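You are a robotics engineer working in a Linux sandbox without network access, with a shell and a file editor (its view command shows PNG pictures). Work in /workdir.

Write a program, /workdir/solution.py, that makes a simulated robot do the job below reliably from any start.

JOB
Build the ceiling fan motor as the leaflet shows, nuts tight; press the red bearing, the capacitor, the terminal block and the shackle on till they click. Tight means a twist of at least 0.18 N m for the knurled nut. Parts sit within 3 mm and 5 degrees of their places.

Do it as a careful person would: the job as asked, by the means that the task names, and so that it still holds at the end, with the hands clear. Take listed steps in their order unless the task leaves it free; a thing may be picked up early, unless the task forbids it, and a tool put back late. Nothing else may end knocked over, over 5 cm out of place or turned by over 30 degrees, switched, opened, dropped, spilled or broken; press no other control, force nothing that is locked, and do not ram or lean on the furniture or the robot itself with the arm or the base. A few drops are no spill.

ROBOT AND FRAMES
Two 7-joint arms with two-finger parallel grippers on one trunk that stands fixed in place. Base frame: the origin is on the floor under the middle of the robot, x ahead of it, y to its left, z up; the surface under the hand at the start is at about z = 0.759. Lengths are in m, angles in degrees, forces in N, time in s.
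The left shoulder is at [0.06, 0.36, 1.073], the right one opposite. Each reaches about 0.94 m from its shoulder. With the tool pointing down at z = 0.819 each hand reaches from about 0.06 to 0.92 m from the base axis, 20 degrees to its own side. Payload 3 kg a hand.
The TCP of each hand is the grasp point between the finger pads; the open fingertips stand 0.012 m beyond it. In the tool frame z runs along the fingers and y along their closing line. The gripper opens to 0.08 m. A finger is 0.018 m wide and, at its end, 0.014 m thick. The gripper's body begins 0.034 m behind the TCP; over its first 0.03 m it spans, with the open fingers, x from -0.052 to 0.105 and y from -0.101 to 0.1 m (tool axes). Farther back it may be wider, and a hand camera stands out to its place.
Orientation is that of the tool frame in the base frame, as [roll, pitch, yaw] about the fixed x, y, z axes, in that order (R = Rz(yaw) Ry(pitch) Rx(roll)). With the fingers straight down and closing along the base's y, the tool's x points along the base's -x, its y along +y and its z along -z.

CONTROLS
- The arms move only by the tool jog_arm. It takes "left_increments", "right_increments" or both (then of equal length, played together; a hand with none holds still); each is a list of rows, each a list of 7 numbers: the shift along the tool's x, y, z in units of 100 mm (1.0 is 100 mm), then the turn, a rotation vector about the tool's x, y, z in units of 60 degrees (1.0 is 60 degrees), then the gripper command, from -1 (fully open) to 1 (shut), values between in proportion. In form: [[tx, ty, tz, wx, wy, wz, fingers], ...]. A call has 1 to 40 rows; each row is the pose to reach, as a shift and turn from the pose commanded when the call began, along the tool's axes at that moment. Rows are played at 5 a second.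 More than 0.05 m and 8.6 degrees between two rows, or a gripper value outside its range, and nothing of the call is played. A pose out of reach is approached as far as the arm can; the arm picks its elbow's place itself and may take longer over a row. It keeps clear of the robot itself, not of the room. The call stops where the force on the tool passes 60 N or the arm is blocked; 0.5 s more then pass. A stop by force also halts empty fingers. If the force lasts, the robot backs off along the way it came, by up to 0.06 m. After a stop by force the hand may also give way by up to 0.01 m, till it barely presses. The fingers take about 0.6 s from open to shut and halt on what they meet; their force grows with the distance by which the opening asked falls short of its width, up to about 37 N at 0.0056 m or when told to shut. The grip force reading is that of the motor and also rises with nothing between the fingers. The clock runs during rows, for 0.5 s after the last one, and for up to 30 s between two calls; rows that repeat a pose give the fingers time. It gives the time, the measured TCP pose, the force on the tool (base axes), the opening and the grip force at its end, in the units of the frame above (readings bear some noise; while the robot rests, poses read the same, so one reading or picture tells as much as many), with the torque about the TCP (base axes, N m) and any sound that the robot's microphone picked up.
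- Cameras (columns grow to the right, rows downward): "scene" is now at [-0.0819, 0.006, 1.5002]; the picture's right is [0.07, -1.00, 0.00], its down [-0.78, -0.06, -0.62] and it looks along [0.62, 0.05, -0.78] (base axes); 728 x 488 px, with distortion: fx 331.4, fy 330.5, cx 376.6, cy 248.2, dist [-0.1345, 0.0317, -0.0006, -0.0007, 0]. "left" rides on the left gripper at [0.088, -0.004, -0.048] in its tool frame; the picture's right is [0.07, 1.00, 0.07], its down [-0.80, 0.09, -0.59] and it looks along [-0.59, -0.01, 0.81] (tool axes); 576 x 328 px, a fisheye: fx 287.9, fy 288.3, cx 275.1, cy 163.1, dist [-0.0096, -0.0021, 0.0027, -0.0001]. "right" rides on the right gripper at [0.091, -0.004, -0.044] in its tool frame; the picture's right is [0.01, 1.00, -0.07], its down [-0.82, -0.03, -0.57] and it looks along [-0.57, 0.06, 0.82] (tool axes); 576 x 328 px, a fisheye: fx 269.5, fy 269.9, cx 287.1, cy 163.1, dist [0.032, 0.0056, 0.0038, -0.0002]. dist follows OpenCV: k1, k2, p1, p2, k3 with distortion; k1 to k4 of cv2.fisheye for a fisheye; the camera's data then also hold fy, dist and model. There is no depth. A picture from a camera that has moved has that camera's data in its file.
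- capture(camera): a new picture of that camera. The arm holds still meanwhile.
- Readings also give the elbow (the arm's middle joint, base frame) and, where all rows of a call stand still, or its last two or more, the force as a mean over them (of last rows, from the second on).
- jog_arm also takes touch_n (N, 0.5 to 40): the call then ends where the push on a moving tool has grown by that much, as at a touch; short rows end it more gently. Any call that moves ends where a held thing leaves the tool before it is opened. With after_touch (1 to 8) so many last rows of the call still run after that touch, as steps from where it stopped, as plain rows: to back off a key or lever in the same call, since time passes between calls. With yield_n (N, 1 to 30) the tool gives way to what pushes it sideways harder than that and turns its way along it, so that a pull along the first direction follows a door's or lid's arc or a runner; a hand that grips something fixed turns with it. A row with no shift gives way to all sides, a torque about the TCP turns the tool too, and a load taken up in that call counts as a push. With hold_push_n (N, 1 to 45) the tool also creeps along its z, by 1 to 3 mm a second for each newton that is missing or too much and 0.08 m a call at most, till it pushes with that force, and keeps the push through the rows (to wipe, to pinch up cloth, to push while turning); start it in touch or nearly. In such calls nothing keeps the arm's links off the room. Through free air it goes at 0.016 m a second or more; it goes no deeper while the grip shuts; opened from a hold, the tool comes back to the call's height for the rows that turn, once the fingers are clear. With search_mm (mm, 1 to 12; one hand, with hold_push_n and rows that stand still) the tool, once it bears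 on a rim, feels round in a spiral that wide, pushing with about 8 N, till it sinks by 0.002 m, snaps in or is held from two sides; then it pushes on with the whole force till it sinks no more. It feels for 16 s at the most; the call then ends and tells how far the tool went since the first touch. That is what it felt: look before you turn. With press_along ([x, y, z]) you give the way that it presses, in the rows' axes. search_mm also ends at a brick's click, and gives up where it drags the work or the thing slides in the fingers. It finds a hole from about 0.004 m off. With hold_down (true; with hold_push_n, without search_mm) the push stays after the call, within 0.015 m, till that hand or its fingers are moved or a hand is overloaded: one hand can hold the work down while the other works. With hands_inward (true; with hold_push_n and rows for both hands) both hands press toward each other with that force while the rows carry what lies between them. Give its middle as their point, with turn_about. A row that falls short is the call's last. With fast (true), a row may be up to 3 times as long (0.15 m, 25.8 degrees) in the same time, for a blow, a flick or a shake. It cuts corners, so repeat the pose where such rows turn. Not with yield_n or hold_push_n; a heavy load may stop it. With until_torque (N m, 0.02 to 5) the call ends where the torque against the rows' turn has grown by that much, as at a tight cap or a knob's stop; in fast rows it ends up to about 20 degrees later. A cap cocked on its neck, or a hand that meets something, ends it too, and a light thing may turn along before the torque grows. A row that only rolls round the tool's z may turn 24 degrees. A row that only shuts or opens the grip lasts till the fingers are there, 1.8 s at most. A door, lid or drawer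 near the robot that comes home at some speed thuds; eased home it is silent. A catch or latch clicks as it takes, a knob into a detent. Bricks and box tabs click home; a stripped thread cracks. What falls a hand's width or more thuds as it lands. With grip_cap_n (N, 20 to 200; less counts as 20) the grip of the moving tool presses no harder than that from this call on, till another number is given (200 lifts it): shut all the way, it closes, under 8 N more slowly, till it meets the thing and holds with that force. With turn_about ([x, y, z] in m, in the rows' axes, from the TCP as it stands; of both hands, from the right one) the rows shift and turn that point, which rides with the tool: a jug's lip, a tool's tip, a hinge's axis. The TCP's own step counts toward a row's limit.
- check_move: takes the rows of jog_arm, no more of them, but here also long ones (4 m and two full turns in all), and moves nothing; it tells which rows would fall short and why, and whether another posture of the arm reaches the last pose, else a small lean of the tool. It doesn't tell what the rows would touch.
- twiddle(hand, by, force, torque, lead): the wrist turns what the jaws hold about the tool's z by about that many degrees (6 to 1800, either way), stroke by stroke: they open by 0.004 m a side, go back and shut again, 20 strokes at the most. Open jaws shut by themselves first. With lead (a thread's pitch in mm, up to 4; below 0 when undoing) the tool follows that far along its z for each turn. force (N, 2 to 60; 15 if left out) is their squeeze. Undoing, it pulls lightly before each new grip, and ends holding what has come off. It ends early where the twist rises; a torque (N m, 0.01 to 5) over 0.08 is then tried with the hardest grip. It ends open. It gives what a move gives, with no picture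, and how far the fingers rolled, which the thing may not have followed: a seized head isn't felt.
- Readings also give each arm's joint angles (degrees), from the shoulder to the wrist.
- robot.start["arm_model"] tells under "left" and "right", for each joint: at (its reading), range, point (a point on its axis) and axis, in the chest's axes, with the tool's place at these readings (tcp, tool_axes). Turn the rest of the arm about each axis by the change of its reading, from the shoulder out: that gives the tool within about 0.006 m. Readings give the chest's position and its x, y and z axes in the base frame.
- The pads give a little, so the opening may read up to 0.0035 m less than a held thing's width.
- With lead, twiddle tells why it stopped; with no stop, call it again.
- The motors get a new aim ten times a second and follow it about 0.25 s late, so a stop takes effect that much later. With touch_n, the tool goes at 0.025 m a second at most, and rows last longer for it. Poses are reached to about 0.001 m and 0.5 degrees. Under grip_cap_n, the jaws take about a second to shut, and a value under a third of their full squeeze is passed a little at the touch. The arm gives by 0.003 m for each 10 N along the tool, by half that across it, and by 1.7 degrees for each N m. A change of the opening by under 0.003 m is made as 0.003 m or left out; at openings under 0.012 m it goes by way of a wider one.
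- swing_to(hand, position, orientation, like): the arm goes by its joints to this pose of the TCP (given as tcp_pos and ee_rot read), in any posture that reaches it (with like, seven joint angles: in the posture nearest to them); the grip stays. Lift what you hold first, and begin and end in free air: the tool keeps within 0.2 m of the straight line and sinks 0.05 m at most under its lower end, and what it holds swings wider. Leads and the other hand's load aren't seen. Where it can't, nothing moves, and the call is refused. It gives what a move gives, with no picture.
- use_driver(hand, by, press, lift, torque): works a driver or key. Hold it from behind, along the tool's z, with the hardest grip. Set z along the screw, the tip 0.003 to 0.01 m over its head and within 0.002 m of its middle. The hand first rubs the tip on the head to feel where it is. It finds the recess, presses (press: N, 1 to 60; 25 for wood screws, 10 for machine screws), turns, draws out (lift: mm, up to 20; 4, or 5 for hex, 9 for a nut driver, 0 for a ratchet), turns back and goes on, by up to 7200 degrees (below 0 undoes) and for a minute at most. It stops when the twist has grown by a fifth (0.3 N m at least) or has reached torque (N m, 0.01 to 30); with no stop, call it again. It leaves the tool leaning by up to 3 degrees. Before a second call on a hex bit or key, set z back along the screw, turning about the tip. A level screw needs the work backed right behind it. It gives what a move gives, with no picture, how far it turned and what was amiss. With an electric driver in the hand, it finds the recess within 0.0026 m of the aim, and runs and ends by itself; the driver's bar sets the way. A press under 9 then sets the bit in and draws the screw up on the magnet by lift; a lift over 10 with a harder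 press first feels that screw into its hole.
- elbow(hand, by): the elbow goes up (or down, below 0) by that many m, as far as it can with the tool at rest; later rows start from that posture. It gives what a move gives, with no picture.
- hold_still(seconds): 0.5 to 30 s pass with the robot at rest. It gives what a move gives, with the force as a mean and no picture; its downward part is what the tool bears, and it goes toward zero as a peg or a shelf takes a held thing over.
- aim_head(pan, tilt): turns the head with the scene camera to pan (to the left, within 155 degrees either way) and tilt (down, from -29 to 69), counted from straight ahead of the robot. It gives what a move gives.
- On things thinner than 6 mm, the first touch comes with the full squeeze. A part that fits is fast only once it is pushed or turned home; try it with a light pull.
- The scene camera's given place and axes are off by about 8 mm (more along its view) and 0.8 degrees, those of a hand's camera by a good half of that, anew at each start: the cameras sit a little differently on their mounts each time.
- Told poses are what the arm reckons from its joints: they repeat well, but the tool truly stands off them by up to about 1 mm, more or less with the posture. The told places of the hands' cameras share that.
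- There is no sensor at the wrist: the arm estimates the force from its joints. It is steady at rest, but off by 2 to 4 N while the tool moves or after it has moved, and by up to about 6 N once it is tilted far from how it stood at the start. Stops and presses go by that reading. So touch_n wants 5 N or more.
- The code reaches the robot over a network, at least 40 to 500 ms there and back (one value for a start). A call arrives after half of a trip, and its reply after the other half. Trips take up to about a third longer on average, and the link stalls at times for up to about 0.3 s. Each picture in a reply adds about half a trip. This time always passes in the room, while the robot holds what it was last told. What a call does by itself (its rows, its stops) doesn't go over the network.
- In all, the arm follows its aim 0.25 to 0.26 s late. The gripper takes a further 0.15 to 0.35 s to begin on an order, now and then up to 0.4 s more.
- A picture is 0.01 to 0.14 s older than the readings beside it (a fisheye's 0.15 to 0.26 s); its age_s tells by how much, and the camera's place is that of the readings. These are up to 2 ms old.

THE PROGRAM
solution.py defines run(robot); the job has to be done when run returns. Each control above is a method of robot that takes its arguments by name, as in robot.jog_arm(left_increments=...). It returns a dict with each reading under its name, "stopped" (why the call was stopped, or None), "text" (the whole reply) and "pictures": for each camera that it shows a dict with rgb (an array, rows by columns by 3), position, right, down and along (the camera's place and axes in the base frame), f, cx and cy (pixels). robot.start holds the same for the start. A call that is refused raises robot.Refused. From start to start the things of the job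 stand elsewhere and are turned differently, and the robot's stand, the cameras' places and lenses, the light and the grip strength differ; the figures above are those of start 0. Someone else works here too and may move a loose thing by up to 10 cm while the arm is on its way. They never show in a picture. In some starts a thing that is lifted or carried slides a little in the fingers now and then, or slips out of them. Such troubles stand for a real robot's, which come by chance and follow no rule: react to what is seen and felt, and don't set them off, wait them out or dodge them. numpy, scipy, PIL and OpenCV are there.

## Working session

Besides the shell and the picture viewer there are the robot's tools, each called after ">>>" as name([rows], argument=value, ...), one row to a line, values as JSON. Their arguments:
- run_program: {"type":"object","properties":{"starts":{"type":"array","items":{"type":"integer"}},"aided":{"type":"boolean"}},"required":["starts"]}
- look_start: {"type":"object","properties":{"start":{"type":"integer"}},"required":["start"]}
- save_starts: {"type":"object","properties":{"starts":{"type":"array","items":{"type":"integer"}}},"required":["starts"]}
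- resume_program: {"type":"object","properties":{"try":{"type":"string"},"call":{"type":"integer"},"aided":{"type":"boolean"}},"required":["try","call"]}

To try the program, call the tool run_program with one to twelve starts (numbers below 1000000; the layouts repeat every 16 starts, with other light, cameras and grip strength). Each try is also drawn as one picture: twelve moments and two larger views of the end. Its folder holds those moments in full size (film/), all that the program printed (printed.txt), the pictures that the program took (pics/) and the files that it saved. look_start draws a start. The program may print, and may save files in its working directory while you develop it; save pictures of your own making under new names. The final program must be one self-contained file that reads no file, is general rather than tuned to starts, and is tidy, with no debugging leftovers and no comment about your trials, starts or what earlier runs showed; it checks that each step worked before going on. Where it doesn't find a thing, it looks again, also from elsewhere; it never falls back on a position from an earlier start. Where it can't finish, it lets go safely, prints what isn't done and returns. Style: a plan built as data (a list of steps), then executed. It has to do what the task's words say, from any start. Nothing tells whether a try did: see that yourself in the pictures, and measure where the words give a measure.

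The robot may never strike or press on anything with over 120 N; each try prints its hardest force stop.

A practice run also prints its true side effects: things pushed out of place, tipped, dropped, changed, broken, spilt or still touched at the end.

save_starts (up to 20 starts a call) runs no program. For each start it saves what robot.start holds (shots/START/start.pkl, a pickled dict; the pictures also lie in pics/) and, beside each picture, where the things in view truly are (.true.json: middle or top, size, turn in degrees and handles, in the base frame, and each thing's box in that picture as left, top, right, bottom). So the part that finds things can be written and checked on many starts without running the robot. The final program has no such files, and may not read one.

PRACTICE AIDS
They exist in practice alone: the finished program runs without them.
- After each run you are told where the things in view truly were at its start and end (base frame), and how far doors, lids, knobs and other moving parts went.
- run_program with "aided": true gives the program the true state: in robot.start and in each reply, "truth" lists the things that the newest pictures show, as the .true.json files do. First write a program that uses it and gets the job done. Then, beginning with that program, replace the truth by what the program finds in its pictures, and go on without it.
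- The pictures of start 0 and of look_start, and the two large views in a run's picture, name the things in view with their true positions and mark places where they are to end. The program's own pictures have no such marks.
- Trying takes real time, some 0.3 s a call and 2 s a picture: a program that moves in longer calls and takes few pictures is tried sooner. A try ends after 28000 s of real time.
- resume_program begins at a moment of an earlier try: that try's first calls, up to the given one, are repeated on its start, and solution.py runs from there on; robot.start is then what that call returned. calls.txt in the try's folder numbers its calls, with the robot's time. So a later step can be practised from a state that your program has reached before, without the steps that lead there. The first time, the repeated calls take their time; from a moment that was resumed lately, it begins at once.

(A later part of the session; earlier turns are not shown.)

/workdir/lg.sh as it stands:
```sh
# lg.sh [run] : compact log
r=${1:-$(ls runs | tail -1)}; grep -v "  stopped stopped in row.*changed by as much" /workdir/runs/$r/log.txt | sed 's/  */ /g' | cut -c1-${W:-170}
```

>>> run_program(starts=[111,112,113,114,115,116,117,118,119,120,121,122])

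```text
start 111: the program ran to its end; ended at 2659 s after 1265 calls; force stops 0; side effects: none; picture: runs/056_start111/film.png
truly, at the start (base frame, m): rotor ring middle [0.617, -0.188, 0.78], turned -83.0 degrees; rewound stator middle [0.641, -0.358, 0.832], turned -83.0 degrees; brass spacer middle [0.506, -0.265, 0.778], turned -83.0 degrees; blue sealed bearing middle [0.499, -0.211, 0.777], turned -83.0 degrees; upper motor cover middle [0.382, 0.423, 0.791], turned -65.0 degrees; red fibre washer middle [0.524, 0.234, 0.78], turned 34.0 degrees; red fibre washer middle [0.528, 0.19, 0.78], turned -153.0 degrees; red fibre washer middle [0.485, 0.231, 0.78], turned -174.0 degrees; red fibre washer middle [0.49, 0.186, 0.78], turned -174.0 degrees; black nylon collar middle [0.425, -0.452, 0.779], turned -29.0 degrees; capacitor carrier middle [0.426, -0.214, 0.791], turned -83.0 degrees; red sealed bearing middle [0.492, -0.151, 0.777], turned -83.0 degrees; knurled nut middle [0.437, 0.219, 0.783], turned 174.0 degrees; knurled nut middle [0.431, 0.158, 0.783], turned 71.0 degrees; knurled nut middle [0.384, 0.207, 0.783], turned 119.0 degrees; knurled nut middle [0.324, 0.206, 0.775], turned -81.0 degrees
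truly, at the end (base frame, m): rewound stator middle [0.478, 0.009, 0.851], turned -94.0 degrees; upper motor cover middle [0.478, 0.01, 0.835], turned -93.0 degrees; red fibre washer middle [0.416, 0.078, 0.823], turned -11.0 degrees; red fibre washer middle [0.41, -0.053, 0.823], turned -145.0 degrees; red fibre washer middle [0.539, -0.06, 0.823], turned 143.0 degrees; red fibre washer middle [0.547, 0.071, 0.823], turned 177.0 degrees; capacitor carrier middle [0.478, 0.01, 0.878], turned -93.0 degrees; knurled nut middle [0.409, -0.052, 0.835], turned 104.0 degrees; knurled nut middle [0.539, -0.06, 0.835], turned -27.0 degrees; knurled nut middle [0.547, 0.07, 0.835], turned 20.0 degrees; knurled nut middle [0.417, 0.078, 0.835], turned -176.0 degrees; can capacitor middle [0.476, -0.026, 0.896], turned -47.0 degrees; terminal block middle [0.48, 0.047, 0.881], turned 88.0 degrees; hanging shackle middle [0.478, 0.009, 0.918], turned -93.0 degrees; wound stator middle [0.667, 0.403, 0.904], turned 138.0 degrees; motor parts board middle [0.553, -0.28, 0.777], turned -83.0 degrees
The motor is built.
sounds 175:snap 1106:snap 1148:snap 1241:snap | notes ['42:NOTE height -0.10 (2.7 -0.7 5.4) ', '81:NOTE height -0.70 (-1.9 -0.7 8.9) ', '200:NOTE spread 0.00 11.20 46.60 -4.70', '475:SLID 0.50 (0.0 0.0 1.0) 0.00 0.43'] | maxF 32 pics 226 cpu 228

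start 112: the program ran to its end; ended at 2055 s after 1207 calls; force stops 0; side effects: none; picture: runs/056_start112/film.png
truly, at the start (base frame, m): rotor ring middle [0.569, -0.259, 0.776], turned -96.0 degrees; rewound stator middle [0.555, -0.429, 0.828], turned -96.0 degrees; brass spacer middle [0.443, -0.31, 0.773], turned -96.0 degrees; blue sealed bearing middle [0.449, -0.255, 0.773], turned -96.0 degrees; upper motor cover middle [0.51, 0.423, 0.787], turned -36.0 degrees; red fibre washer middle [0.567, 0.161, 0.777], turned 171.0 degrees; red fibre washer middle [0.557, 0.118, 0.777], turned -160.0 degrees; red fibre washer middle [0.52, 0.168, 0.777], turned 171.0 degrees; red fibre washer middle [0.51, 0.12, 0.777], turned -15.0 degrees; black nylon collar middle [0.357, -0.503, 0.771], turned -64.0 degrees; capacitor carrier middle [0.377, -0.243, 0.786], turned -96.0 degrees; red sealed bearing middle [0.455, -0.195, 0.773], turned -96.0 degrees; knurled nut middle [0.409, 0.229, 0.779], turned 176.0 degrees; knurled nut middle [0.355, 0.126, 0.779], turned 67.0 degrees; knurled nut middle [0.367, 0.192, 0.779], turned -47.0 degrees; knurled nut middle [0.368, 0.151, 0.779], turned -144.0 degrees
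truly, at the end (base frame, m): rewound stator middle [0.476, -0.039, 0.847], turned -97.0 degrees; upper motor cover middle [0.477, -0.038, 0.831], turned -6.0 degrees; red fibre washer middle [0.405, -0.096, 0.819], turned -166.0 degrees; red fibre washer middle [0.548, 0.019, 0.819], turned 52.0 degrees; red fibre washer middle [0.534, -0.11, 0.819], turned 128.0 degrees; red fibre washer middle [0.42, 0.033, 0.819], turned -66.0 degrees; black nylon collar middle [0.477, -0.039, 0.857], turned 134.0 degrees; capacitor carrier middle [0.477, -0.038, 0.874], turned -96.0 degrees; knurled nut middle [0.534, -0.111, 0.831], turned 86.0 degrees; knurled nut middle [0.548, 0.019, 0.831], turned -8.0 degrees; knurled nut middle [0.419, 0.033, 0.831], turned -56.0 degrees; knurled nut middle [0.404, -0.096, 0.831], turned 164.0 degrees; can capacitor middle [0.473, -0.075, 0.892], turned -75.0 degrees; terminal block middle [0.481, -0.001, 0.877], turned -96.0 degrees; hanging shackle middle [0.476, -0.039, 0.914], turned 84.0 degrees; wound stator middle [0.744, 0.308, 0.9], turned 126.0 degrees
The motor is built.
sounds 167:snap 1052:snap 1110:snap 1184:snap | notes ['41:NOTE height 0.33 (2.1 1.8 5.9) ', '76:NOTE height -0.90 (-2.4 1.7 7.4) ', '192:NOTE spread 0.00 10.80 32.70 -3.10', '199:SLID 0.78 (-0.0 0.0 0.0) 0.53 0.78', '352:SLID 0.80 (-0.7 0.0 0.7) 0.00 0.78', '495:SLID 0.62 (0.0 0.0 0.5) 0.00 0.62'] | maxF 21 pics 222 cpu 219

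start 113: the program ran to its end; ended at 2348 s after 1292 calls; force stops 0; side effects: none; picture: runs/056_start113/film.png
truly, at the start (base frame, m): rotor ring middle [0.698, -0.165, 0.777], turned -92.0 degrees; rewound stator middle [0.696, -0.336, 0.829], turned -92.0 degrees; brass spacer middle [0.577, -0.224, 0.774], turned -92.0 degrees; blue sealed bearing middle [0.578, -0.169, 0.774], turned -92.0 degrees; upper motor cover middle [0.59, 0.433, 0.788], turned -87.0 degrees; red fibre washer middle [0.681, 0.268, 0.779], turned -178.0 degrees; red fibre washer middle [0.688, 0.225, 0.779], turned -171.0 degrees; red fibre washer middle [0.637, 0.265, 0.779], turned -178.0 degrees; red fibre washer middle [0.635, 0.223, 0.779], turned -22.0 degrees; black nylon collar middle [0.469, -0.348, 0.776], turned -173.0 degrees; capacitor carrier middle [0.505, -0.162, 0.787], turned -92.0 degrees; red sealed bearing middle [0.58, -0.109, 0.774], turned -92.0 degrees; knurled nut middle [0.456, 0.184, 0.771], turned -115.0 degrees; knurled nut middle [0.584, 0.214, 0.781], turned 22.0 degrees; knurled nut middle [0.583, 0.273, 0.781], turned -131.0 degrees; knurled nut middle [0.518, 0.203, 0.781], turned 24.0 degrees
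truly, at the end (base frame, m): rewound stator middle [0.591, 0.05, 0.847], turned -92.0 degrees; upper motor cover middle [0.59, 0.05, 0.832], turned -92.0 degrees; red fibre washer middle [0.527, 0.117, 0.82], turned 142.0 degrees; red fibre washer middle [0.653, -0.017, 0.82], turned 159.0 degrees; red fibre washer middle [0.657, 0.113, 0.819], turned 68.0 degrees; red fibre washer middle [0.523, -0.013, 0.82], turned -23.0 degrees; black nylon collar middle [0.591, 0.05, 0.858], turned -173.0 degrees; capacitor carrier middle [0.591, 0.05, 0.875], turned -91.0 degrees; knurled nut middle [0.528, 0.117, 0.832], turned -163.0 degrees; knurled nut middle [0.658, 0.112, 0.832], turned -59.0 degrees; knurled nut middle [0.523, -0.013, 0.832], turned -131.0 degrees; knurled nut middle [0.653, -0.018, 0.832], turned -55.0 degrees; can capacitor middle [0.59, 0.014, 0.893], turned 89.0 degrees; terminal block middle [0.591, 0.088, 0.878], turned -90.0 degrees; hanging shackle middle [0.591, 0.05, 0.915], turned -92.0 degrees; wound stator middle [0.836, 0.412, 0.901], turned 130.0 degrees
The motor is built.
sounds 175:snap 1073:snap 1174:snap 1268:snap | notes ['41:NOTE height -0.19 (0.3 0.5 6.4) ', '76:NOTE height -0.17 (-2.5 0.8 5.3) ', '202:NOTE spread 0.00 10.90 43.00 -6.10', '476:SLID 0.56 (0.0 0.0 0.5) 0.00 0.55', '614:SLID 0.53 (-0.1 0.0 0.5) 0.00 0.48', '648:SLID 0.57 (0.0 0.0 0.5) 0.00 0.47'] | maxF 40 pics 225 cpu 286

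start 114: the program ran to its end; ended at 2833 s after 1381 calls; force stops 0; side effects: none; picture: runs/056_start114/film.png
truly, at the start (base frame, m): rotor ring middle [0.644, -0.185, 0.776], turned -86.0 degrees; rewound stator middle [0.658, -0.355, 0.828], turned -86.0 degrees; brass spacer middle [0.528, -0.255, 0.773], turned -86.0 degrees; blue sealed bearing middle [0.524, -0.2, 0.773], turned -86.0 degrees; upper motor cover middle [0.479, 0.397, 0.787], turned 138.0 degrees; red fibre washer middle [0.579, 0.251, 0.777], turned 27.0 degrees; red fibre washer middle [0.59, 0.204, 0.777], turned 157.0 degrees; red fibre washer middle [0.535, 0.247, 0.777], turned -175.0 degrees; red fibre washer middle [0.539, 0.202, 0.777], turned -175.0 degrees; black nylon collar middle [0.446, -0.352, 0.775], turned -88.0 degrees; capacitor carrier middle [0.451, -0.2, 0.786], turned -86.0 degrees; red sealed bearing middle [0.521, -0.14, 0.773], turned -86.0 degrees; knurled nut middle [0.475, 0.215, 0.779], turned 100.0 degrees; knurled nut middle [0.377, 0.045, 0.77], turned -76.0 degrees; knurled nut middle [0.413, 0.23, 0.779], turned -124.0 degrees; knurled nut middle [0.394, 0.178, 0.779], turned 98.0 degrees
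truly, at the end (base frame, m): rewound stator middle [0.515, 0.02, 0.846], turned -81.0 degrees; upper motor cover middle [0.515, 0.02, 0.831], turned 93.0 degrees; red fibre washer middle [0.575, 0.089, 0.819], turned -84.0 degrees; red fibre washer middle [0.583, -0.041, 0.819], turned 95.0 degrees; red fibre washer middle [0.453, -0.048, 0.819], turned -144.0 degrees; red fibre washer middle [0.446, 0.081, 0.818], turned 146.0 degrees; capacitor carrier middle [0.515, 0.021, 0.874], turned -87.0 degrees; knurled nut middle [0.583, -0.041, 0.831], turned 97.0 degrees; knurled nut middle [0.446, 0.082, 0.831], turned -148.0 degrees; knurled nut middle [0.576, 0.089, 0.831], turned 162.0 degrees; knurled nut middle [0.453, -0.048, 0.831], turned 58.0 degrees; can capacitor middle [0.517, -0.015, 0.892], turned 91.0 degrees; terminal block middle [0.513, 0.059, 0.877], turned -87.0 degrees; hanging shackle middle [0.515, 0.02, 0.914], turned -87.0 degrees; wound stator middle [0.726, 0.403, 0.9], turned 135.0 degrees; motor parts board middle [0.572, -0.269, 0.773], turned -86.0 degrees
press on the shackle: the right arm did not get through (stopped in row 5 (right hand): the held thing left the tool; the commanded pose is now the measured one)
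press on the shackle: the right arm did not get through (stopped in row 9 (right hand): the held thing left the tool; the commanded pose is now the measured one)
The motor is built.
sounds 176:snap 1088:snap 1171:snap 1357:snap | notes ['39:NOTE height -0.09 (-1.5 0.3 9.0) ', '76:NOTE height -0.07 (-3.9 -1.1 7.9) ', '202:NOTE spread 0.00 11.10 31.70 -3.20', '242:SLID 0.43 (-0.1 0.0 0.0) 1.68 0.40', '383:SLID 0.77 (-4.3 0.0 4.2) 0.00 0.18', '518:SLID 0.61 (0.0 0.0 1.0) 0.00 0.55', '674:SLID 0.69 (0.0 0.0 0.5) 0.00 0.67'] | maxF 33 pics 254 cpu 325

start 115: the program ran to its end; ended at 2501 s after 1357 calls; force stops 0; side effects: none; picture: runs/056_start115/film.png
truly, at the start (base frame, m): rotor ring middle [0.589, -0.202, 0.769], turned -87.0 degrees; rewound stator middle [0.601, -0.373, 0.821], turned -87.0 degrees; brass spacer middle [0.472, -0.272, 0.767], turned -87.0 degrees; blue sealed bearing middle [0.469, -0.217, 0.766], turned -87.0 degrees; upper motor cover middle [0.425, 0.36, 0.781], turned 157.0 degrees; red fibre washer middle [0.54, 0.214, 0.771], turned 180.0 degrees; red fibre washer middle [0.542, 0.168, 0.771], turned 177.0 degrees; red fibre washer middle [0.489, 0.216, 0.771], turned -9.0 degrees; red fibre washer middle [0.491, 0.167, 0.771], turned 180.0 degrees; black nylon collar middle [0.346, -0.41, 0.764], turned 163.0 degrees; capacitor carrier middle [0.396, -0.216, 0.78], turned -87.0 degrees; red sealed bearing middle [0.466, -0.157, 0.766], turned -87.0 degrees; knurled nut middle [0.416, 0.196, 0.773], turned -62.0 degrees; knurled nut middle [0.319, 0.11, 0.764], turned -59.0 degrees; knurled nut middle [0.319, 0.204, 0.773], turned -155.0 degrees; knurled nut middle [0.356, 0.143, 0.773], turned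 31.0 degrees
truly, at the end (base frame, m): rewound stator middle [0.461, 0.004, 0.84], turned -89.0 degrees; upper motor cover middle [0.462, 0.003, 0.824], turned 180.0 degrees; red fibre washer middle [0.526, 0.068, 0.812], turned 175.0 degrees; red fibre washer middle [0.526, -0.062, 0.812], turned -44.0 degrees; red fibre washer middle [0.396, 0.068, 0.812], turned 86.0 degrees; black nylon collar middle [0.461, 0.004, 0.85], turned 164.0 degrees; capacitor carrier middle [0.462, 0.004, 0.867], turned -91.0 degrees; knurled nut middle [0.526, -0.062, 0.825], turned -64.0 degrees; knurled nut middle [0.396, -0.061, 0.824], turned -122.0 degrees; knurled nut middle [0.396, 0.069, 0.824], turned 108.0 degrees; knurled nut middle [0.526, 0.068, 0.824], turned -43.0 degrees; can capacitor middle [0.461, -0.032, 0.885], turned -169.0 degrees; terminal block middle [0.462, 0.042, 0.87], turned 89.0 degrees; hanging shackle middle [0.461, 0.004, 0.907], turned -90.0 degrees; wound stator middle [0.676, 0.385, 0.894], turned 135.0 degrees; motor parts board middle [0.518, -0.289, 0.766], turned -87.0 degrees
The motor is built.
sounds 179:snap 1129:snap 1232:snap 1334:snap | notes ['42:NOTE height 0.53 (-0.8 -1.2 5.5) ', '80:NOTE height -0.61 (-2.8 1.1 6.1) ', '205:NOTE spread 0.00 11.40 29.20 -7.80', '512:SLID 0.58 (-0.4 0.0 0.0) 4.46 0.53', '1030:SLID 0.67 (-0.1 0.0 0.5) 0.00 0.64'] | maxF 38 pics 236 cpu 278

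start 116: the program ran to its end; ended at 2364 s after 1267 calls; force stops 0; side effects: none; picture: runs/056_start116/film.png
truly, at the start (base frame, m): rotor ring middle [0.59, -0.154, 0.776], turned -91.0 degrees; rewound stator middle [0.59, -0.325, 0.828], turned -91.0 degrees; brass spacer middle [0.469, -0.214, 0.773], turned -91.0 degrees; blue sealed bearing middle [0.47, -0.159, 0.773], turned -91.0 degrees; upper motor cover middle [0.469, 0.431, 0.787], turned 66.0 degrees; red fibre washer middle [0.568, 0.255, 0.778], turned 179.0 degrees; red fibre washer middle [0.567, 0.206, 0.778], turned 179.0 degrees; red fibre washer middle [0.521, 0.259, 0.778], turned 167.0 degrees; red fibre washer middle [0.524, 0.204, 0.778], turned -15.0 degrees; black nylon collar middle [0.426, -0.297, 0.775], turned -26.0 degrees; capacitor carrier middle [0.397, -0.153, 0.786], turned -91.0 degrees; red sealed bearing middle [0.472, -0.099, 0.773], turned -91.0 degrees; knurled nut middle [0.444, 0.259, 0.78], turned -102.0 degrees; knurled nut middle [0.471, 0.19, 0.78], turned 110.0 degrees; knurled nut middle [0.348, 0.13, 0.77], turned -99.0 degrees; knurled nut middle [0.402, 0.244, 0.78], turned 107.0 degrees
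truly, at the end (base frame, m): rewound stator middle [0.478, 0.061, 0.846], turned -96.0 degrees; upper motor cover middle [0.478, 0.061, 0.83], turned 89.0 degrees; red fibre washer middle [0.414, 0.127, 0.818], turned 139.0 degrees; red fibre washer middle [0.544, 0.125, 0.818], turned 27.0 degrees; red fibre washer middle [0.542, -0.005, 0.818], turned 115.0 degrees; red fibre washer middle [0.412, -0.003, 0.818], turned -146.0 degrees; black nylon collar middle [0.478, 0.061, 0.856], turned -29.0 degrees; capacitor carrier middle [0.478, 0.062, 0.874], turned -92.0 degrees; knurled nut middle [0.411, -0.003, 0.831], turned -119.0 degrees; knurled nut middle [0.414, 0.127, 0.831], turned 114.0 degrees; knurled nut middle [0.542, -0.005, 0.831], turned -157.0 degrees; knurled nut middle [0.544, 0.125, 0.831], turned 91.0 degrees; can capacitor middle [0.477, 0.025, 0.891], turned 56.0 degrees; terminal block middle [0.479, 0.1, 0.877], turned 89.0 degrees; hanging shackle middle [0.478, 0.061, 0.914], turned -91.0 degrees; wound stator middle [0.722, 0.425, 0.9], turned 130.0 degrees
lay in the rotor ring: the rotor ring is too heavy to be carried level
put on nut 2: the nut seems to have moved
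The motor is built.
sounds 168:snap 1111:snap 1164:snap 1244:snap | notes ['39:NOTE height 0.18 (1.5 -1.5 6.4) ', '74:NOTE height -0.12 (1.0 -1.1 7.1) ', '196:NOTE spread 1.60 11.20 30.50 -8.60', '411:SLID 0.77 (-2.5 0.0 2.5) 0.00 0.35', '545:SLID 0.49 (-2.8 0.0 4.8) 0.00 -0.16', '589:SLID 0.55 (-0.3 0.0 0.0) 3.49 0.52', '709:SLID 0.29 (-0.1 0.0 0.5) 0.00 0.29'] | maxF 39 pics 231 cpu 223

start 117: the program ran to its end; ended at 2435 s after 1308 calls; force stops 0; side effects: none; picture: runs/056_start117/film.png
truly, at the start (base frame, m): rotor ring middle [0.674, -0.283, 0.768], turned -90.0 degrees; rewound stator middle [0.676, -0.454, 0.82], turned -90.0 degrees; brass spacer middle [0.554, -0.345, 0.765], turned -90.0 degrees; blue sealed bearing middle [0.554, -0.29, 0.765], turned -90.0 degrees; upper motor cover middle [0.547, 0.272, 0.778], turned 56.0 degrees; red fibre washer middle [0.657, 0.14, 0.768], turned -166.0 degrees; red fibre washer middle [0.657, 0.093, 0.768], turned -166.0 degrees; red fibre washer middle [0.604, 0.136, 0.768], turned -173.0 degrees; red fibre washer middle [0.615, 0.092, 0.768], turned -3.0 degrees; black nylon collar middle [0.497, -0.508, 0.767], turned -103.0 degrees; capacitor carrier middle [0.481, -0.285, 0.778], turned -90.0 degrees; red sealed bearing middle [0.554, -0.23, 0.765], turned -90.0 degrees; knurled nut middle [0.538, 0.129, 0.771], turned -110.0 degrees; knurled nut middle [0.431, 0.051, 0.762], turned 91.0 degrees; knurled nut middle [0.425, 0.13, 0.762], turned 76.0 degrees; knurled nut middle [0.427, -0.033, 0.762], turned 93.0 degrees
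truly, at the end (base frame, m): rewound stator middle [0.558, -0.069, 0.838], turned -91.0 degrees; upper motor cover middle [0.558, -0.069, 0.823], turned -1.0 degrees; red fibre washer middle [0.622, -0.135, 0.811], turned 152.0 degrees; red fibre washer middle [0.624, -0.006, 0.811], turned -167.0 degrees; red fibre washer middle [0.494, -0.003, 0.811], turned 161.0 degrees; red fibre washer middle [0.493, -0.133, 0.811], turned 17.0 degrees; black nylon collar middle [0.559, -0.069, 0.849], turned -103.0 degrees; capacitor carrier middle [0.558, -0.069, 0.866], turned -89.0 degrees; knurled nut middle [0.622, -0.135, 0.823], turned 164.0 degrees; knurled nut middle [0.624, -0.005, 0.823], turned 62.0 degrees; knurled nut middle [0.494, -0.003, 0.823], turned 75.0 degrees; knurled nut middle [0.492, -0.133, 0.823], turned 44.0 degrees; can capacitor middle [0.558, -0.104, 0.884], turned -98.0 degrees; terminal block middle [0.557, -0.031, 0.869], turned -88.0 degrees; hanging shackle middle [0.558, -0.069, 0.906], turned 89.0 degrees; wound stator middle [0.796, 0.298, 0.892], turned 131.0 degrees
The motor is built.
sounds 180:snap 1098:snap 1143:snap 1254:snap | notes ['42:NOTE height -0.16 (-1.1 -1.9 3.9) ', '77:NOTE height 0.68 (-3.4 -0.6 8.3) ', '207:NOTE spread 0.10 11.10 23.40 -6.40', '214:SLID 0.78 (0.0 0.0 1.5) 0.00 0.63', '652:SLID 0.64 (0.0 0.0 0.5) 0.00 0.62'] | maxF 41 pics 228 cpu 251

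start 118: the program ran to its end; ended at 2635 s after 1371 calls; force stops 0; side effects: none; picture: runs/056_start118/film.png
truly, at the start (base frame, m): rotor ring middle [0.56, -0.182, 0.774], turned -85.0 degrees; rewound stator middle [0.579, -0.352, 0.826], turned -85.0 degrees; brass spacer middle [0.447, -0.256, 0.772], turned -85.0 degrees; blue sealed bearing middle [0.442, -0.202, 0.771], turned -85.0 degrees; upper motor cover middle [0.343, 0.379, 0.785], turned 120.0 degrees; red fibre washer middle [0.484, 0.224, 0.775], turned 166.0 degrees; red fibre washer middle [0.49, 0.178, 0.775], turned -13.0 degrees; red fibre washer middle [0.444, 0.218, 0.775], turned -175.0 degrees; red fibre washer middle [0.45, 0.171, 0.775], turned 17.0 degrees; black nylon collar middle [0.327, -0.316, 0.771], turned 7.0 degrees; capacitor carrier middle [0.368, -0.204, 0.785], turned -85.0 degrees; red sealed bearing middle [0.436, -0.142, 0.771], turned -85.0 degrees; knurled nut middle [0.27, 0.22, 0.769], turned 117.0 degrees; knurled nut middle [0.368, 0.239, 0.778], turned 91.0 degrees; knurled nut middle [0.288, 0.026, 0.769], turned 180.0 degrees; knurled nut middle [0.312, 0.171, 0.778], turned -163.0 degrees
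truly, at the end (base frame, m): rewound stator middle [0.424, 0.018, 0.845], turned -88.0 degrees; upper motor cover middle [0.425, 0.017, 0.829], turned 90.0 degrees; red fibre washer middle [0.488, -0.048, 0.817], turned 111.0 degrees; red fibre washer middle [0.49, 0.082, 0.817], turned -158.0 degrees; red fibre washer middle [0.36, 0.083, 0.817], turned 139.0 degrees; red fibre washer middle [0.359, -0.047, 0.817], turned 49.0 degrees; black nylon collar middle [0.424, 0.017, 0.855], turned 14.0 degrees; capacitor carrier middle [0.425, 0.018, 0.872], turned -91.0 degrees; knurled nut middle [0.49, 0.082, 0.829], turned 111.0 degrees; knurled nut middle [0.36, 0.083, 0.829], turned 17.0 degrees; knurled nut middle [0.359, -0.047, 0.829], turned 34.0 degrees; knurled nut middle [0.489, -0.048, 0.829], turned 109.0 degrees; can capacitor middle [0.424, -0.018, 0.89], turned -19.0 degrees; terminal block middle [0.425, 0.056, 0.876], turned 90.0 degrees; hanging shackle middle [0.424, 0.018, 0.912], turned 89.0 degrees; wound stator middle [0.624, 0.407, 0.898], turned 137.0 degrees
press in the red bearing: the red bearing seems to have moved
put on washer 2: the left arm did not get through (stopped in row 9 (left hand): the held thing left the tool; the commanded pose is now the measured one)
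The motor is built.
sounds 196:snap 459:thud 1178:snap 1236:snap 1348:snap | notes ['42:NOTE height -1.25 (-0.2 1.7 5.8) ', '80:NOTE height 0.09 (-3.4 -3.6 9.2) ', '222:NOTE spread 0.00 11.10 43.00 -7.50', '548:SLID 0.72 (0.0 0.0 0.5) 0.00 0.71'] | maxF 42 pics 252 cpu 355

start 119: the program ran to its end; ended at 2309 s after 1249 calls; force stops 0; side effects: none; picture: runs/056_start119/film.png
truly, at the start (base frame, m): rotor ring middle [0.555, -0.267, 0.767], turned -93.0 degrees; rewound stator middle [0.551, -0.438, 0.819], turned -93.0 degrees; brass spacer middle [0.433, -0.325, 0.765], turned -93.0 degrees; blue sealed bearing middle [0.435, -0.27, 0.764], turned -93.0 degrees; upper motor cover middle [0.434, 0.312, 0.779], turned 158.0 degrees; red fibre washer middle [0.519, 0.158, 0.769], turned -23.0 degrees; red fibre washer middle [0.516, 0.111, 0.769], turned -156.0 degrees; red fibre washer middle [0.48, 0.164, 0.769], turned 175.0 degrees; red fibre washer middle [0.476, 0.118, 0.769], turned 175.0 degrees; black nylon collar middle [0.324, -0.468, 0.766], turned -120.0 degrees; capacitor carrier middle [0.362, -0.262, 0.778], turned -93.0 degrees; red sealed bearing middle [0.438, -0.21, 0.764], turned -93.0 degrees; knurled nut middle [0.395, 0.17, 0.771], turned -49.0 degrees; knurled nut middle [0.404, 0.123, 0.771], turned 113.0 degrees; knurled nut middle [0.332, 0.188, 0.771], turned -41.0 degrees; knurled nut middle [0.321, 0.112, 0.771], turned -112.0 degrees
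truly, at the end (base frame, m): rewound stator middle [0.449, -0.051, 0.838], turned -93.0 degrees; upper motor cover middle [0.449, -0.051, 0.822], turned 177.0 degrees; red fibre washer middle [0.517, 0.011, 0.81], turned -165.0 degrees; red fibre washer middle [0.511, -0.119, 0.81], turned 173.0 degrees; red fibre washer middle [0.381, -0.112, 0.81], turned -163.0 degrees; red fibre washer middle [0.388, 0.017, 0.81], turned 107.0 degrees; black nylon collar middle [0.45, -0.05, 0.848], turned -121.0 degrees; capacitor carrier middle [0.449, -0.05, 0.866], turned -93.0 degrees; knurled nut middle [0.517, 0.011, 0.823], turned -96.0 degrees; knurled nut middle [0.381, -0.113, 0.823], turned 81.0 degrees; knurled nut middle [0.387, 0.017, 0.822], turned -134.0 degrees; knurled nut middle [0.511, -0.119, 0.823], turned -108.0 degrees; can capacitor middle [0.447, -0.087, 0.883], turned -83.0 degrees; terminal block middle [0.451, -0.012, 0.869], turned -92.0 degrees; hanging shackle middle [0.449, -0.051, 0.905], turned 87.0 degrees; wound stator middle [0.7, 0.308, 0.892], turned 129.0 degrees
The motor is built.
sounds 170:snap 1068:snap 1124:snap 1226:snap | notes ['39:NOTE height 1.19 (-1.2 1.7 7.4) ', '74:NOTE height -0.18 (-1.5 2.0 6.7) ', '195:NOTE spread 0.00 11.10 24.70 -4.30', '264:SLID 0.65 (-0.1 0.0 0.5) 0.00 0.63', '396:SLID 0.81 (-0.7 0.0 0.7) 0.00 0.80', '477:SLID 0.69 (-0.1 0.0 0.5) 0.00 0.69', '706:SLID 0.61 (0.0 0.0 0.5) 0.00 0.60'] | maxF 43 pics 230 cpu 241

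start 120: the program ran to its end; ended at 2305 s after 1261 calls; force stops 0; side effects: none; picture: runs/056_start120/film.png
truly, at the start (base frame, m): rotor ring middle [0.549, -0.151, 0.771], turned -91.0 degrees; rewound stator middle [0.551, -0.322, 0.823], turned -91.0 degrees; brass spacer middle [0.429, -0.213, 0.768], turned -91.0 degrees; blue sealed bearing middle [0.429, -0.158, 0.768], turned -91.0 degrees; upper motor cover middle [0.447, 0.432, 0.782], turned -113.0 degrees; red fibre washer middle [0.521, 0.258, 0.772], turned 173.0 degrees; red fibre washer middle [0.516, 0.211, 0.772], turned -171.0 degrees; red fibre washer middle [0.479, 0.26, 0.772], turned 173.0 degrees; red fibre washer middle [0.475, 0.22, 0.772], turned 2.0 degrees; black nylon collar middle [0.313, -0.292, 0.77], turned -11.0 degrees; capacitor carrier middle [0.356, -0.153, 0.781], turned -91.0 degrees; red sealed bearing middle [0.43, -0.098, 0.768], turned -91.0 degrees; knurled nut middle [0.307, 0.215, 0.765], turned 98.0 degrees; knurled nut middle [0.384, 0.224, 0.774], turned -155.0 degrees; knurled nut middle [0.299, 0.098, 0.765], turned -27.0 degrees; knurled nut middle [0.341, 0.211, 0.774], turned -11.0 degrees
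truly, at the end (base frame, m): rewound stator middle [0.435, 0.064, 0.841], turned -92.0 degrees; upper motor cover middle [0.435, 0.064, 0.825], turned -91.0 degrees; red fibre washer middle [0.499, -0.003, 0.813], turned 152.0 degrees; red fibre washer middle [0.372, 0.13, 0.813], turned 159.0 degrees; red fibre washer middle [0.502, 0.127, 0.813], turned 5.0 degrees; black nylon collar middle [0.436, 0.064, 0.851], turned -9.0 degrees; capacitor carrier middle [0.436, 0.064, 0.869], turned -90.0 degrees; knurled nut middle [0.369, 0.0, 0.826], turned 40.0 degrees; knurled nut middle [0.371, 0.13, 0.826], turned -148.0 degrees; knurled nut middle [0.499, -0.003, 0.826], turned -117.0 degrees; knurled nut middle [0.501, 0.127, 0.826], turned -83.0 degrees; can capacitor middle [0.435, 0.028, 0.886], turned 50.0 degrees; terminal block middle [0.436, 0.102, 0.872], turned 90.0 degrees; hanging shackle middle [0.435, 0.064, 0.909], turned -91.0 degrees; wound stator middle [0.674, 0.429, 0.895], turned 131.0 degrees; motor parts board middle [0.473, -0.234, 0.767], turned -91.0 degrees
The motor is built.
sounds 180:snap 1089:snap 1147:snap 1238:snap | notes ['42:NOTE height -0.40 (-3.5 4.0 7.6) ', '80:NOTE height -0.82 (-0.4 -1.4 6.1) ', '215:NOTE spread 0.00 11.20 38.70 -7.10', '455:SLID 0.59 (0.0 0.0 0.5) 0.00 0.58'] | maxF 42 pics 224 cpu 219

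start 121: the program ran to its end; ended at 2388 s after 1236 calls; force stops 0; side effects: none; picture: runs/056_start121/film.png
truly, at the start (base frame, m): rotor ring middle [0.598, -0.232, 0.785], turned -96.0 degrees; rewound stator middle [0.584, -0.403, 0.837], turned -96.0 degrees; brass spacer middle [0.472, -0.283, 0.783], turned -96.0 degrees; blue sealed bearing middle [0.478, -0.228, 0.782], turned -96.0 degrees; upper motor cover middle [0.56, 0.339, 0.797], turned -144.0 degrees; red fibre washer middle [0.626, 0.172, 0.787], turned 141.0 degrees; red fibre washer middle [0.614, 0.126, 0.787], turned 145.0 degrees; red fibre washer middle [0.576, 0.178, 0.787], turned -177.0 degrees; red fibre washer middle [0.572, 0.133, 0.787], turned -179.0 degrees; black nylon collar middle [0.449, -0.461, 0.784], turned 114.0 degrees; capacitor carrier middle [0.406, -0.216, 0.796], turned -96.0 degrees; red sealed bearing middle [0.484, -0.168, 0.782], turned -96.0 degrees; knurled nut middle [0.519, 0.196, 0.789], turned -10.0 degrees; knurled nut middle [0.502, 0.143, 0.789], turned -22.0 degrees; knurled nut middle [0.424, 0.225, 0.789], turned 74.0 degrees; knurled nut middle [0.379, 0.049, 0.78], turned 178.0 degrees
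truly, at the end (base frame, m): rewound stator middle [0.506, -0.008, 0.856], turned -96.0 degrees; upper motor cover middle [0.505, -0.009, 0.84], turned -97.0 degrees; red fibre washer middle [0.562, -0.081, 0.828], turned 111.0 degrees; red fibre washer middle [0.578, 0.048, 0.828], turned -5.0 degrees; red fibre washer middle [0.449, 0.064, 0.828], turned 142.0 degrees; red fibre washer middle [0.433, -0.065, 0.828], turned 36.0 degrees; black nylon collar middle [0.505, -0.008, 0.866], turned 113.0 degrees; capacitor carrier middle [0.506, -0.009, 0.883], turned -96.0 degrees; knurled nut middle [0.433, -0.065, 0.84], turned -12.0 degrees; knurled nut middle [0.578, 0.047, 0.84], turned -96.0 degrees; knurled nut middle [0.562, -0.082, 0.84], turned 17.0 degrees; knurled nut middle [0.449, 0.064, 0.84], turned 146.0 degrees; can capacitor middle [0.502, -0.044, 0.901], turned -81.0 degrees; terminal block middle [0.51, 0.029, 0.886], turned -95.0 degrees; hanging shackle middle [0.506, -0.008, 0.923], turned -98.0 degrees; wound stator middle [0.776, 0.334, 0.909], turned 125.0 degrees
lay in the rotor ring: the rotor ring is too heavy to be carried level
The motor is built.
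sounds 181:snap 1068:snap 1130:snap 1213:snap | notes ['42:NOTE height -0.63 (-2.9 -0.6 6.9) ', '80:NOTE height 0.21 (0.8 -2.3 6.7) ', '206:NOTE spread 1.50 11.20 43.10 -11.00', '499:SLID 0.48 (-0.1 0.0 0.5) 0.00 0.45'] | maxF 44 pics 220 cpu 226

start 122: the program ran to its end; ended at 2083 s after 1230 calls; force stops 0; side effects: none; picture: runs/056_start122/film.png
truly, at the start (base frame, m): rotor ring middle [0.551, -0.125, 0.785], turned -84.0 degrees; rewound stator middle [0.572, -0.295, 0.837], turned -84.0 degrees; brass spacer middle [0.438, -0.2, 0.783], turned -84.0 degrees; blue sealed bearing middle [0.433, -0.145, 0.782], turned -84.0 degrees; upper motor cover middle [0.36, 0.443, 0.797], turned 87.0 degrees; red fibre washer middle [0.484, 0.284, 0.787], turned 173.0 degrees; red fibre washer middle [0.482, 0.236, 0.787], turned 4.0 degrees; red fibre washer middle [0.437, 0.275, 0.787], turned 165.0 degrees; red fibre washer middle [0.439, 0.226, 0.787], turned -179.0 degrees; black nylon collar middle [0.375, -0.339, 0.784], turned 12.0 degrees; capacitor carrier middle [0.359, -0.148, 0.796], turned -84.0 degrees; red sealed bearing middle [0.426, -0.086, 0.782], turned -84.0 degrees; knurled nut middle [0.339, 0.279, 0.789], turned -12.0 degrees; knurled nut middle [0.374, 0.233, 0.789], turned -30.0 degrees; knurled nut middle [0.256, 0.257, 0.78], turned 47.0 degrees; knurled nut middle [0.317, 0.211, 0.789], turned 117.0 degrees
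truly, at the end (base frame, m): rewound stator middle [0.415, 0.074, 0.856], turned -85.0 degrees; upper motor cover middle [0.414, 0.074, 0.84], turned 95.0 degrees; red fibre washer middle [0.343, 0.133, 0.828], turned 131.0 degrees; red fibre washer middle [0.473, 0.145, 0.828], turned 12.0 degrees; red fibre washer middle [0.485, 0.015, 0.828], turned 115.0 degrees; red fibre washer middle [0.356, 0.003, 0.828], turned 19.0 degrees; black nylon collar middle [0.415, 0.074, 0.866], turned 8.0 degrees; capacitor carrier middle [0.415, 0.074, 0.883], turned -85.0 degrees; knurled nut middle [0.356, 0.003, 0.84], turned -31.0 degrees; knurled nut middle [0.473, 0.145, 0.84], turned -116.0 degrees; knurled nut middle [0.485, 0.015, 0.84], turned -7.0 degrees; knurled nut middle [0.344, 0.132, 0.84], turned 39.0 degrees; can capacitor middle [0.418, 0.038, 0.901], turned 63.0 degrees; terminal block middle [0.411, 0.112, 0.886], turned -84.0 degrees; hanging shackle middle [0.415, 0.074, 0.923], turned 96.0 degrees; wound stator middle [0.609, 0.466, 0.91], turned 137.0 degrees
press on the terminal block: the terminal block seems to have moved
press on the capacitor: the fingers missed the capacitor
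press on the capacitor: the fingers missed the capacitor
press on the capacitor: the fingers missed the capacitor
press on the capacitor: the fingers missed the capacitor
The motor is built.
sounds 168:snap 1005:snap 1118:snap 1207:snap | notes ['39:NOTE height 0.24 (-2.9 -2.4 7.3) ', '74:NOTE height 0.20 (-0.3 1.4 4.6) ', '193:NOTE spread 0.00 11.00 46.30 -7.90', '200:SLID 0.72 (0.0 0.0 16.0) 0.00 0.56', '262:SLID 0.66 (-0.3 0.0 1.0) 0.00 0.62', '359:SLID 0.70 (-4.2 0.0 4.3) 0.00 0.18', '395:SLID 0.58 (0.0 0.0 1.0) 0.00 0.50', '929:SLID 0.47 (-0.3 0.0 1.0) 0.00 0.45'] | maxF 38 pics 231 cpu 227
```

```bash
cd /workdir; for r in runs/056_*; do echo -n "${r#runs/056_}: "; grep " tight " $r/log.txt | awk '{printf "%s@%s ", $8, int($6)}' ; grep -h "carrier 0" $r/log.txt | tail -1 | sed 's/.*yaw/yaw/'; done; W=150 sh lg.sh 056_start122 | awk "/==== done 19 /{f=1;next} /==== done 20/{f=0} f" | grep -vE "motor 0|press|  *at |lower" | cut -c1-140 | head -42; sh lg.sh 056_start118 | awk '$1>=452 && $1<=482' | cut -c1-150
```

```text
start111: -0.29@2242 -0.59@2242 0.20@2242 0.05@2242 -0.29@2243 -0.45@2242 0.01@2242 -0.47@2242 yaw 0.33 lean 0.00 
start112: -0.31@2242 -0.12@2242 -0.22@2242 -0.27@2242 -0.39@2243 0.01@2253 -0.32@2243 -0.15@2242 yaw 0.34 lean 0.00 
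start113: -0.27@2242 -0.16@2242 -0.14@2242 -0.26@2242 -0.43@2243 -0.03@2242 -0.42@2255 -0.28@2243 yaw 1.22 lean 0.00 
start114: -0.17@2242 -0.11@2242 -0.15@2242 -0.31@2242 -0.18@2242 -0.21@2243 -0.18@2242 -0.32@2257 yaw -0.16 lean 0.00 
start115: -0.25@2242 -0.60@2242 0.23@2242 -0.16@2242 -0.33@2242 -0.38@2243 0.19@2242 -0.15@2242 yaw -1.09 lean 0.00 
start116: -0.09@2242 -0.15@2242 -0.14@2242 0.05@2242 0.01@2244 0.01@2260 0.07@2259 -0.03@2269 yaw -0.28 lean 3.00 
start117: -0.23@2242 -0.30@2242 -0.33@2242 -0.22@2242 -0.32@2245 -0.16@2245 -0.11@2246 -0.31@2259 yaw 1.60 lean 0.00 
start118: -0.32@2242 -0.41@2242 -0.51@2242 -0.21@2242 -0.54@2242 -0.59@2243 -0.13@2243 0.14@2242 yaw -0.91 lean 0.00 
start119: -0.06@2242 -0.10@2242 -0.13@2242 0.02@2242 -0.10@2244 -0.20@2246 -0.14@2243 -0.04@2304 yaw 0.89 lean 3.00 
start120: -0.44@2242 -0.03@2242 -0.35@2242 -0.04@2242 -0.22@2243 -0.15@2242 -0.15@2243 -0.17@2248 yaw 0.73 lean 0.00 
start121: -0.31@2242 -0.07@2242 -0.06@2349 -0.36@2242 -0.40@2242 -0.36@2242 -0.08@2349 -0.24@2242 yaw 0.95 lean 0.00 
start122: -0.36@2242 -0.12@2242 -0.29@2242 -0.32@2242 -0.30@2243 0.02@2242 -0.54@2259 -0.17@2243 yaw -0.83 lean 0.00 
1021 1772 p191 examine capacitor 0.52 (354.7 -369.0 790.9) tilt 90.00 yaw -118.23 change (0.7 2.4 0.0)
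1021 1772 p191 plan capacitor right cost 19.87 pitch 60.00 open 44.00 yaws -208.23 -285.00 tilts 30.00 60.00 rise 0.00 base 12.00 sweep 0.00
1024 1778 p192 hover 0.34 (-0.0 -0.1 0.0) -0.06 (-0.0 -0.4 0.0)
1026 1782 p192 down (-0.6 0.4 0.0) (-0.3 1.8 0.2) None
1027 1784 p192 gripped True 25.50 27.00 (-0.6 0.5 0.2) 65.50
1033 1794 p193 unload (-1.0 0.5 -2.4) (503.6 -173.7 778.2)
1044 1808 p195 examine capacitor 0.63 (503.1 -173.7 801.4) tilt 0.00 yaw 5.78 change (-0.6 0.2 -0.8)
1044 1808 p195 plan capacitor right cost 1.57 pitch 0.00 open 44.00 yaws -293.81 -295.82 tilts 0.00 0.00 rise 0.00 base 0.00 sweep 0.00
1047 1814 p196 hover 0.49 (-0.1 -0.0 0.0) 1.45 (-0.1 0.0 0.0)
1049 1818 p196 down (0.3 -0.0 10.4) (-0.7 -0.3 -0.6) touch
1049 1818 p196 gripped False 43.90 27.00 (0.3 -0.0 10.4) 0.30
1058 1828 p198 examine capacitor 0.53 (503.0 -173.6 801.4) tilt 0.00 yaw 3.94 change (0.0 0.1 0.0)
1058 1828 p198 plan capacitor right cost 1.99 pitch 0.00 open 44.00 yaws -323.81 -295.82 tilts 0.00 0.00 rise 0.00 base 0.00 sweep 0.00
1061 1832 p199 hover 0.62 (-0.0 0.0 0.0) -3.99 (-0.0 0.0 0.0)
1063 1836 p199 down (0.1 0.2 10.7) (-0.4 -0.9 -0.2) touch
1063 1836 p199 gripped False 43.90 27.00 (0.1 0.2 10.7) 0.00
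1072 1846 p201 examine capacitor 0.50 (503.1 -173.8 801.4) tilt 0.00 yaw -6.14 change (0.1 -0.3 -0.0)
1072 1846 p201 plan capacitor right cost 2.17 pitch 0.00 open 44.00 yaws -263.81 -265.82 tilts 0.00 0.00 rise 0.00 base 0.00 sweep 0.00
1075 1850 p202 hover 0.41 (-0.2 -0.0 0.0) -16.28 (-0.3 0.1 0.0)
1077 1854 p202 down (0.8 -1.1 10.6) (-0.2 0.0 -0.4) touch
1077 1854 p202 gripped False 43.90 27.00 (0.8 -1.1 10.6) 0.20
1086 1864 p204 examine capacitor 0.55 (503.1 -173.6 801.4) tilt 0.00 yaw -14.04 change (0.2 0.2 0.0)
1086 1864 p204 plan capacitor right cost 2.85 pitch 0.00 open 44.00 yaws -353.81 -295.82 tilts 0.00 0.00 rise 0.00 base 0.00 sweep 0.00
1089 1868 p205 hover 0.67 (-0.0 0.1 0.0) -4.21 (-0.0 0.1 0.0)
1091 1872 p205 down (0.3 -0.1 10.6) (0.8 0.4 0.4) touch
1091 1872 p205 gripped False 43.90 27.00 (0.3 -0.1 10.6) 0.00
1100 1883 p207 examine capacitor 0.49 (503.1 -173.5 801.4) tilt 0.00 yaw -9.32 change (0.0 0.0 -0.0)
1100 1883 p207 plan capacitor right cost 3.51 pitch 0.00 open 44.00 yaws -233.81 -245.82 tilts 0.00 0.00 rise 0.00 base 0.00 sweep 0.00
1103 1887 p208 hover 0.38 (-0.1 -0.2 0.0) -12.51 (-0.1 -0.3 0.0)
1105 1892 p208 down (0.4 0.7 0.3) (-1.2 -0.5 -1.1) None
1106 1893 p208 gripped True 26.90 27.00 (0.4 0.7 0.2) 66.10
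1111 1899 p210 in hand 0.72 (0.0 0.0 0.0) 0.00 0.72
1118 1909 p210 ~ ['heard: snap']
1119 1910 p210 unload (-0.1 0.9 -2.0) (418.0 38.5 875.9)
1129 1922 p212 carrier 0.40 (-0.1 0.6 0.0) yaw -0.20 lean 0.00 
1129 1922 p212 inspect 0.54 0.54 (-0.0 -1.5 -0.9) tilt 0.40 yaw -2.68 
1129 1922 p212 carrier 0.43 (-0.0 0.4 0.3) yaw 0.24 lean 3.00 
 452 773 p98 hover 0.63 (-0.1 -0.2 0.0) 1.17 (-0.3 -0.3 0.0)
 454 777 p98 down (0.1 0.4 0.3) (-1.8 1.3 -1.3) None
 455 778 p98 gripped True 16.20 18.00 (0.1 0.2 0.4) 24.40
 459 783 p99 ~ ['heard: thud']
 459 783 p99 stopped stopped in row 9 (left hand): the held thing left the tool; the commanded pose is now the measured one (387.2 114.3 861.1) (-0.1 
 459 783 p99 TROUBLE put on washer 2 the left arm did not get through (stopped in row 9 (left hand): the held thing left the tool; the commanded pose 
 468 798 p102 rummaged washer 0.65 (408.5 140.9 765.4) 0.00 19
 475 811 p104 examine washer 0.70 (408.1 140.8 766.6) tilt 0.00 yaw 0.07 change (-0.3 -0.1 1.2)
 475 811 p104 stick 0.13 (-20.4 -14.4 -1.0)
 475 811 p104 plan washer left cost 53.31 pitch 0.00 open 80.00 yaws -100.15 -105.00 tilts 0.00 0.00 rise 0.00 base 25.39 sweep -27.50
 475 811 p104 plan nut left cost 3.41 pitch 15.00 open 42.00 yaws -9.05 -6.62 tilts 15.00 15.00 rise 0.00 base 2.25 sweep 0.00
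 482 850 p106 examine nut 0.54 (311.4 171.1 777.1) tilt 0.00 yaw 0.78 change (-0.0 -0.6 0.0)
 482 850 p106 plan nut left cost 3.39 pitch 15.00 open 42.00 yaws -14.77 -7.78 tilts 15.00 15.00 rise 0.00 base 2.25 sweep 0.00
```

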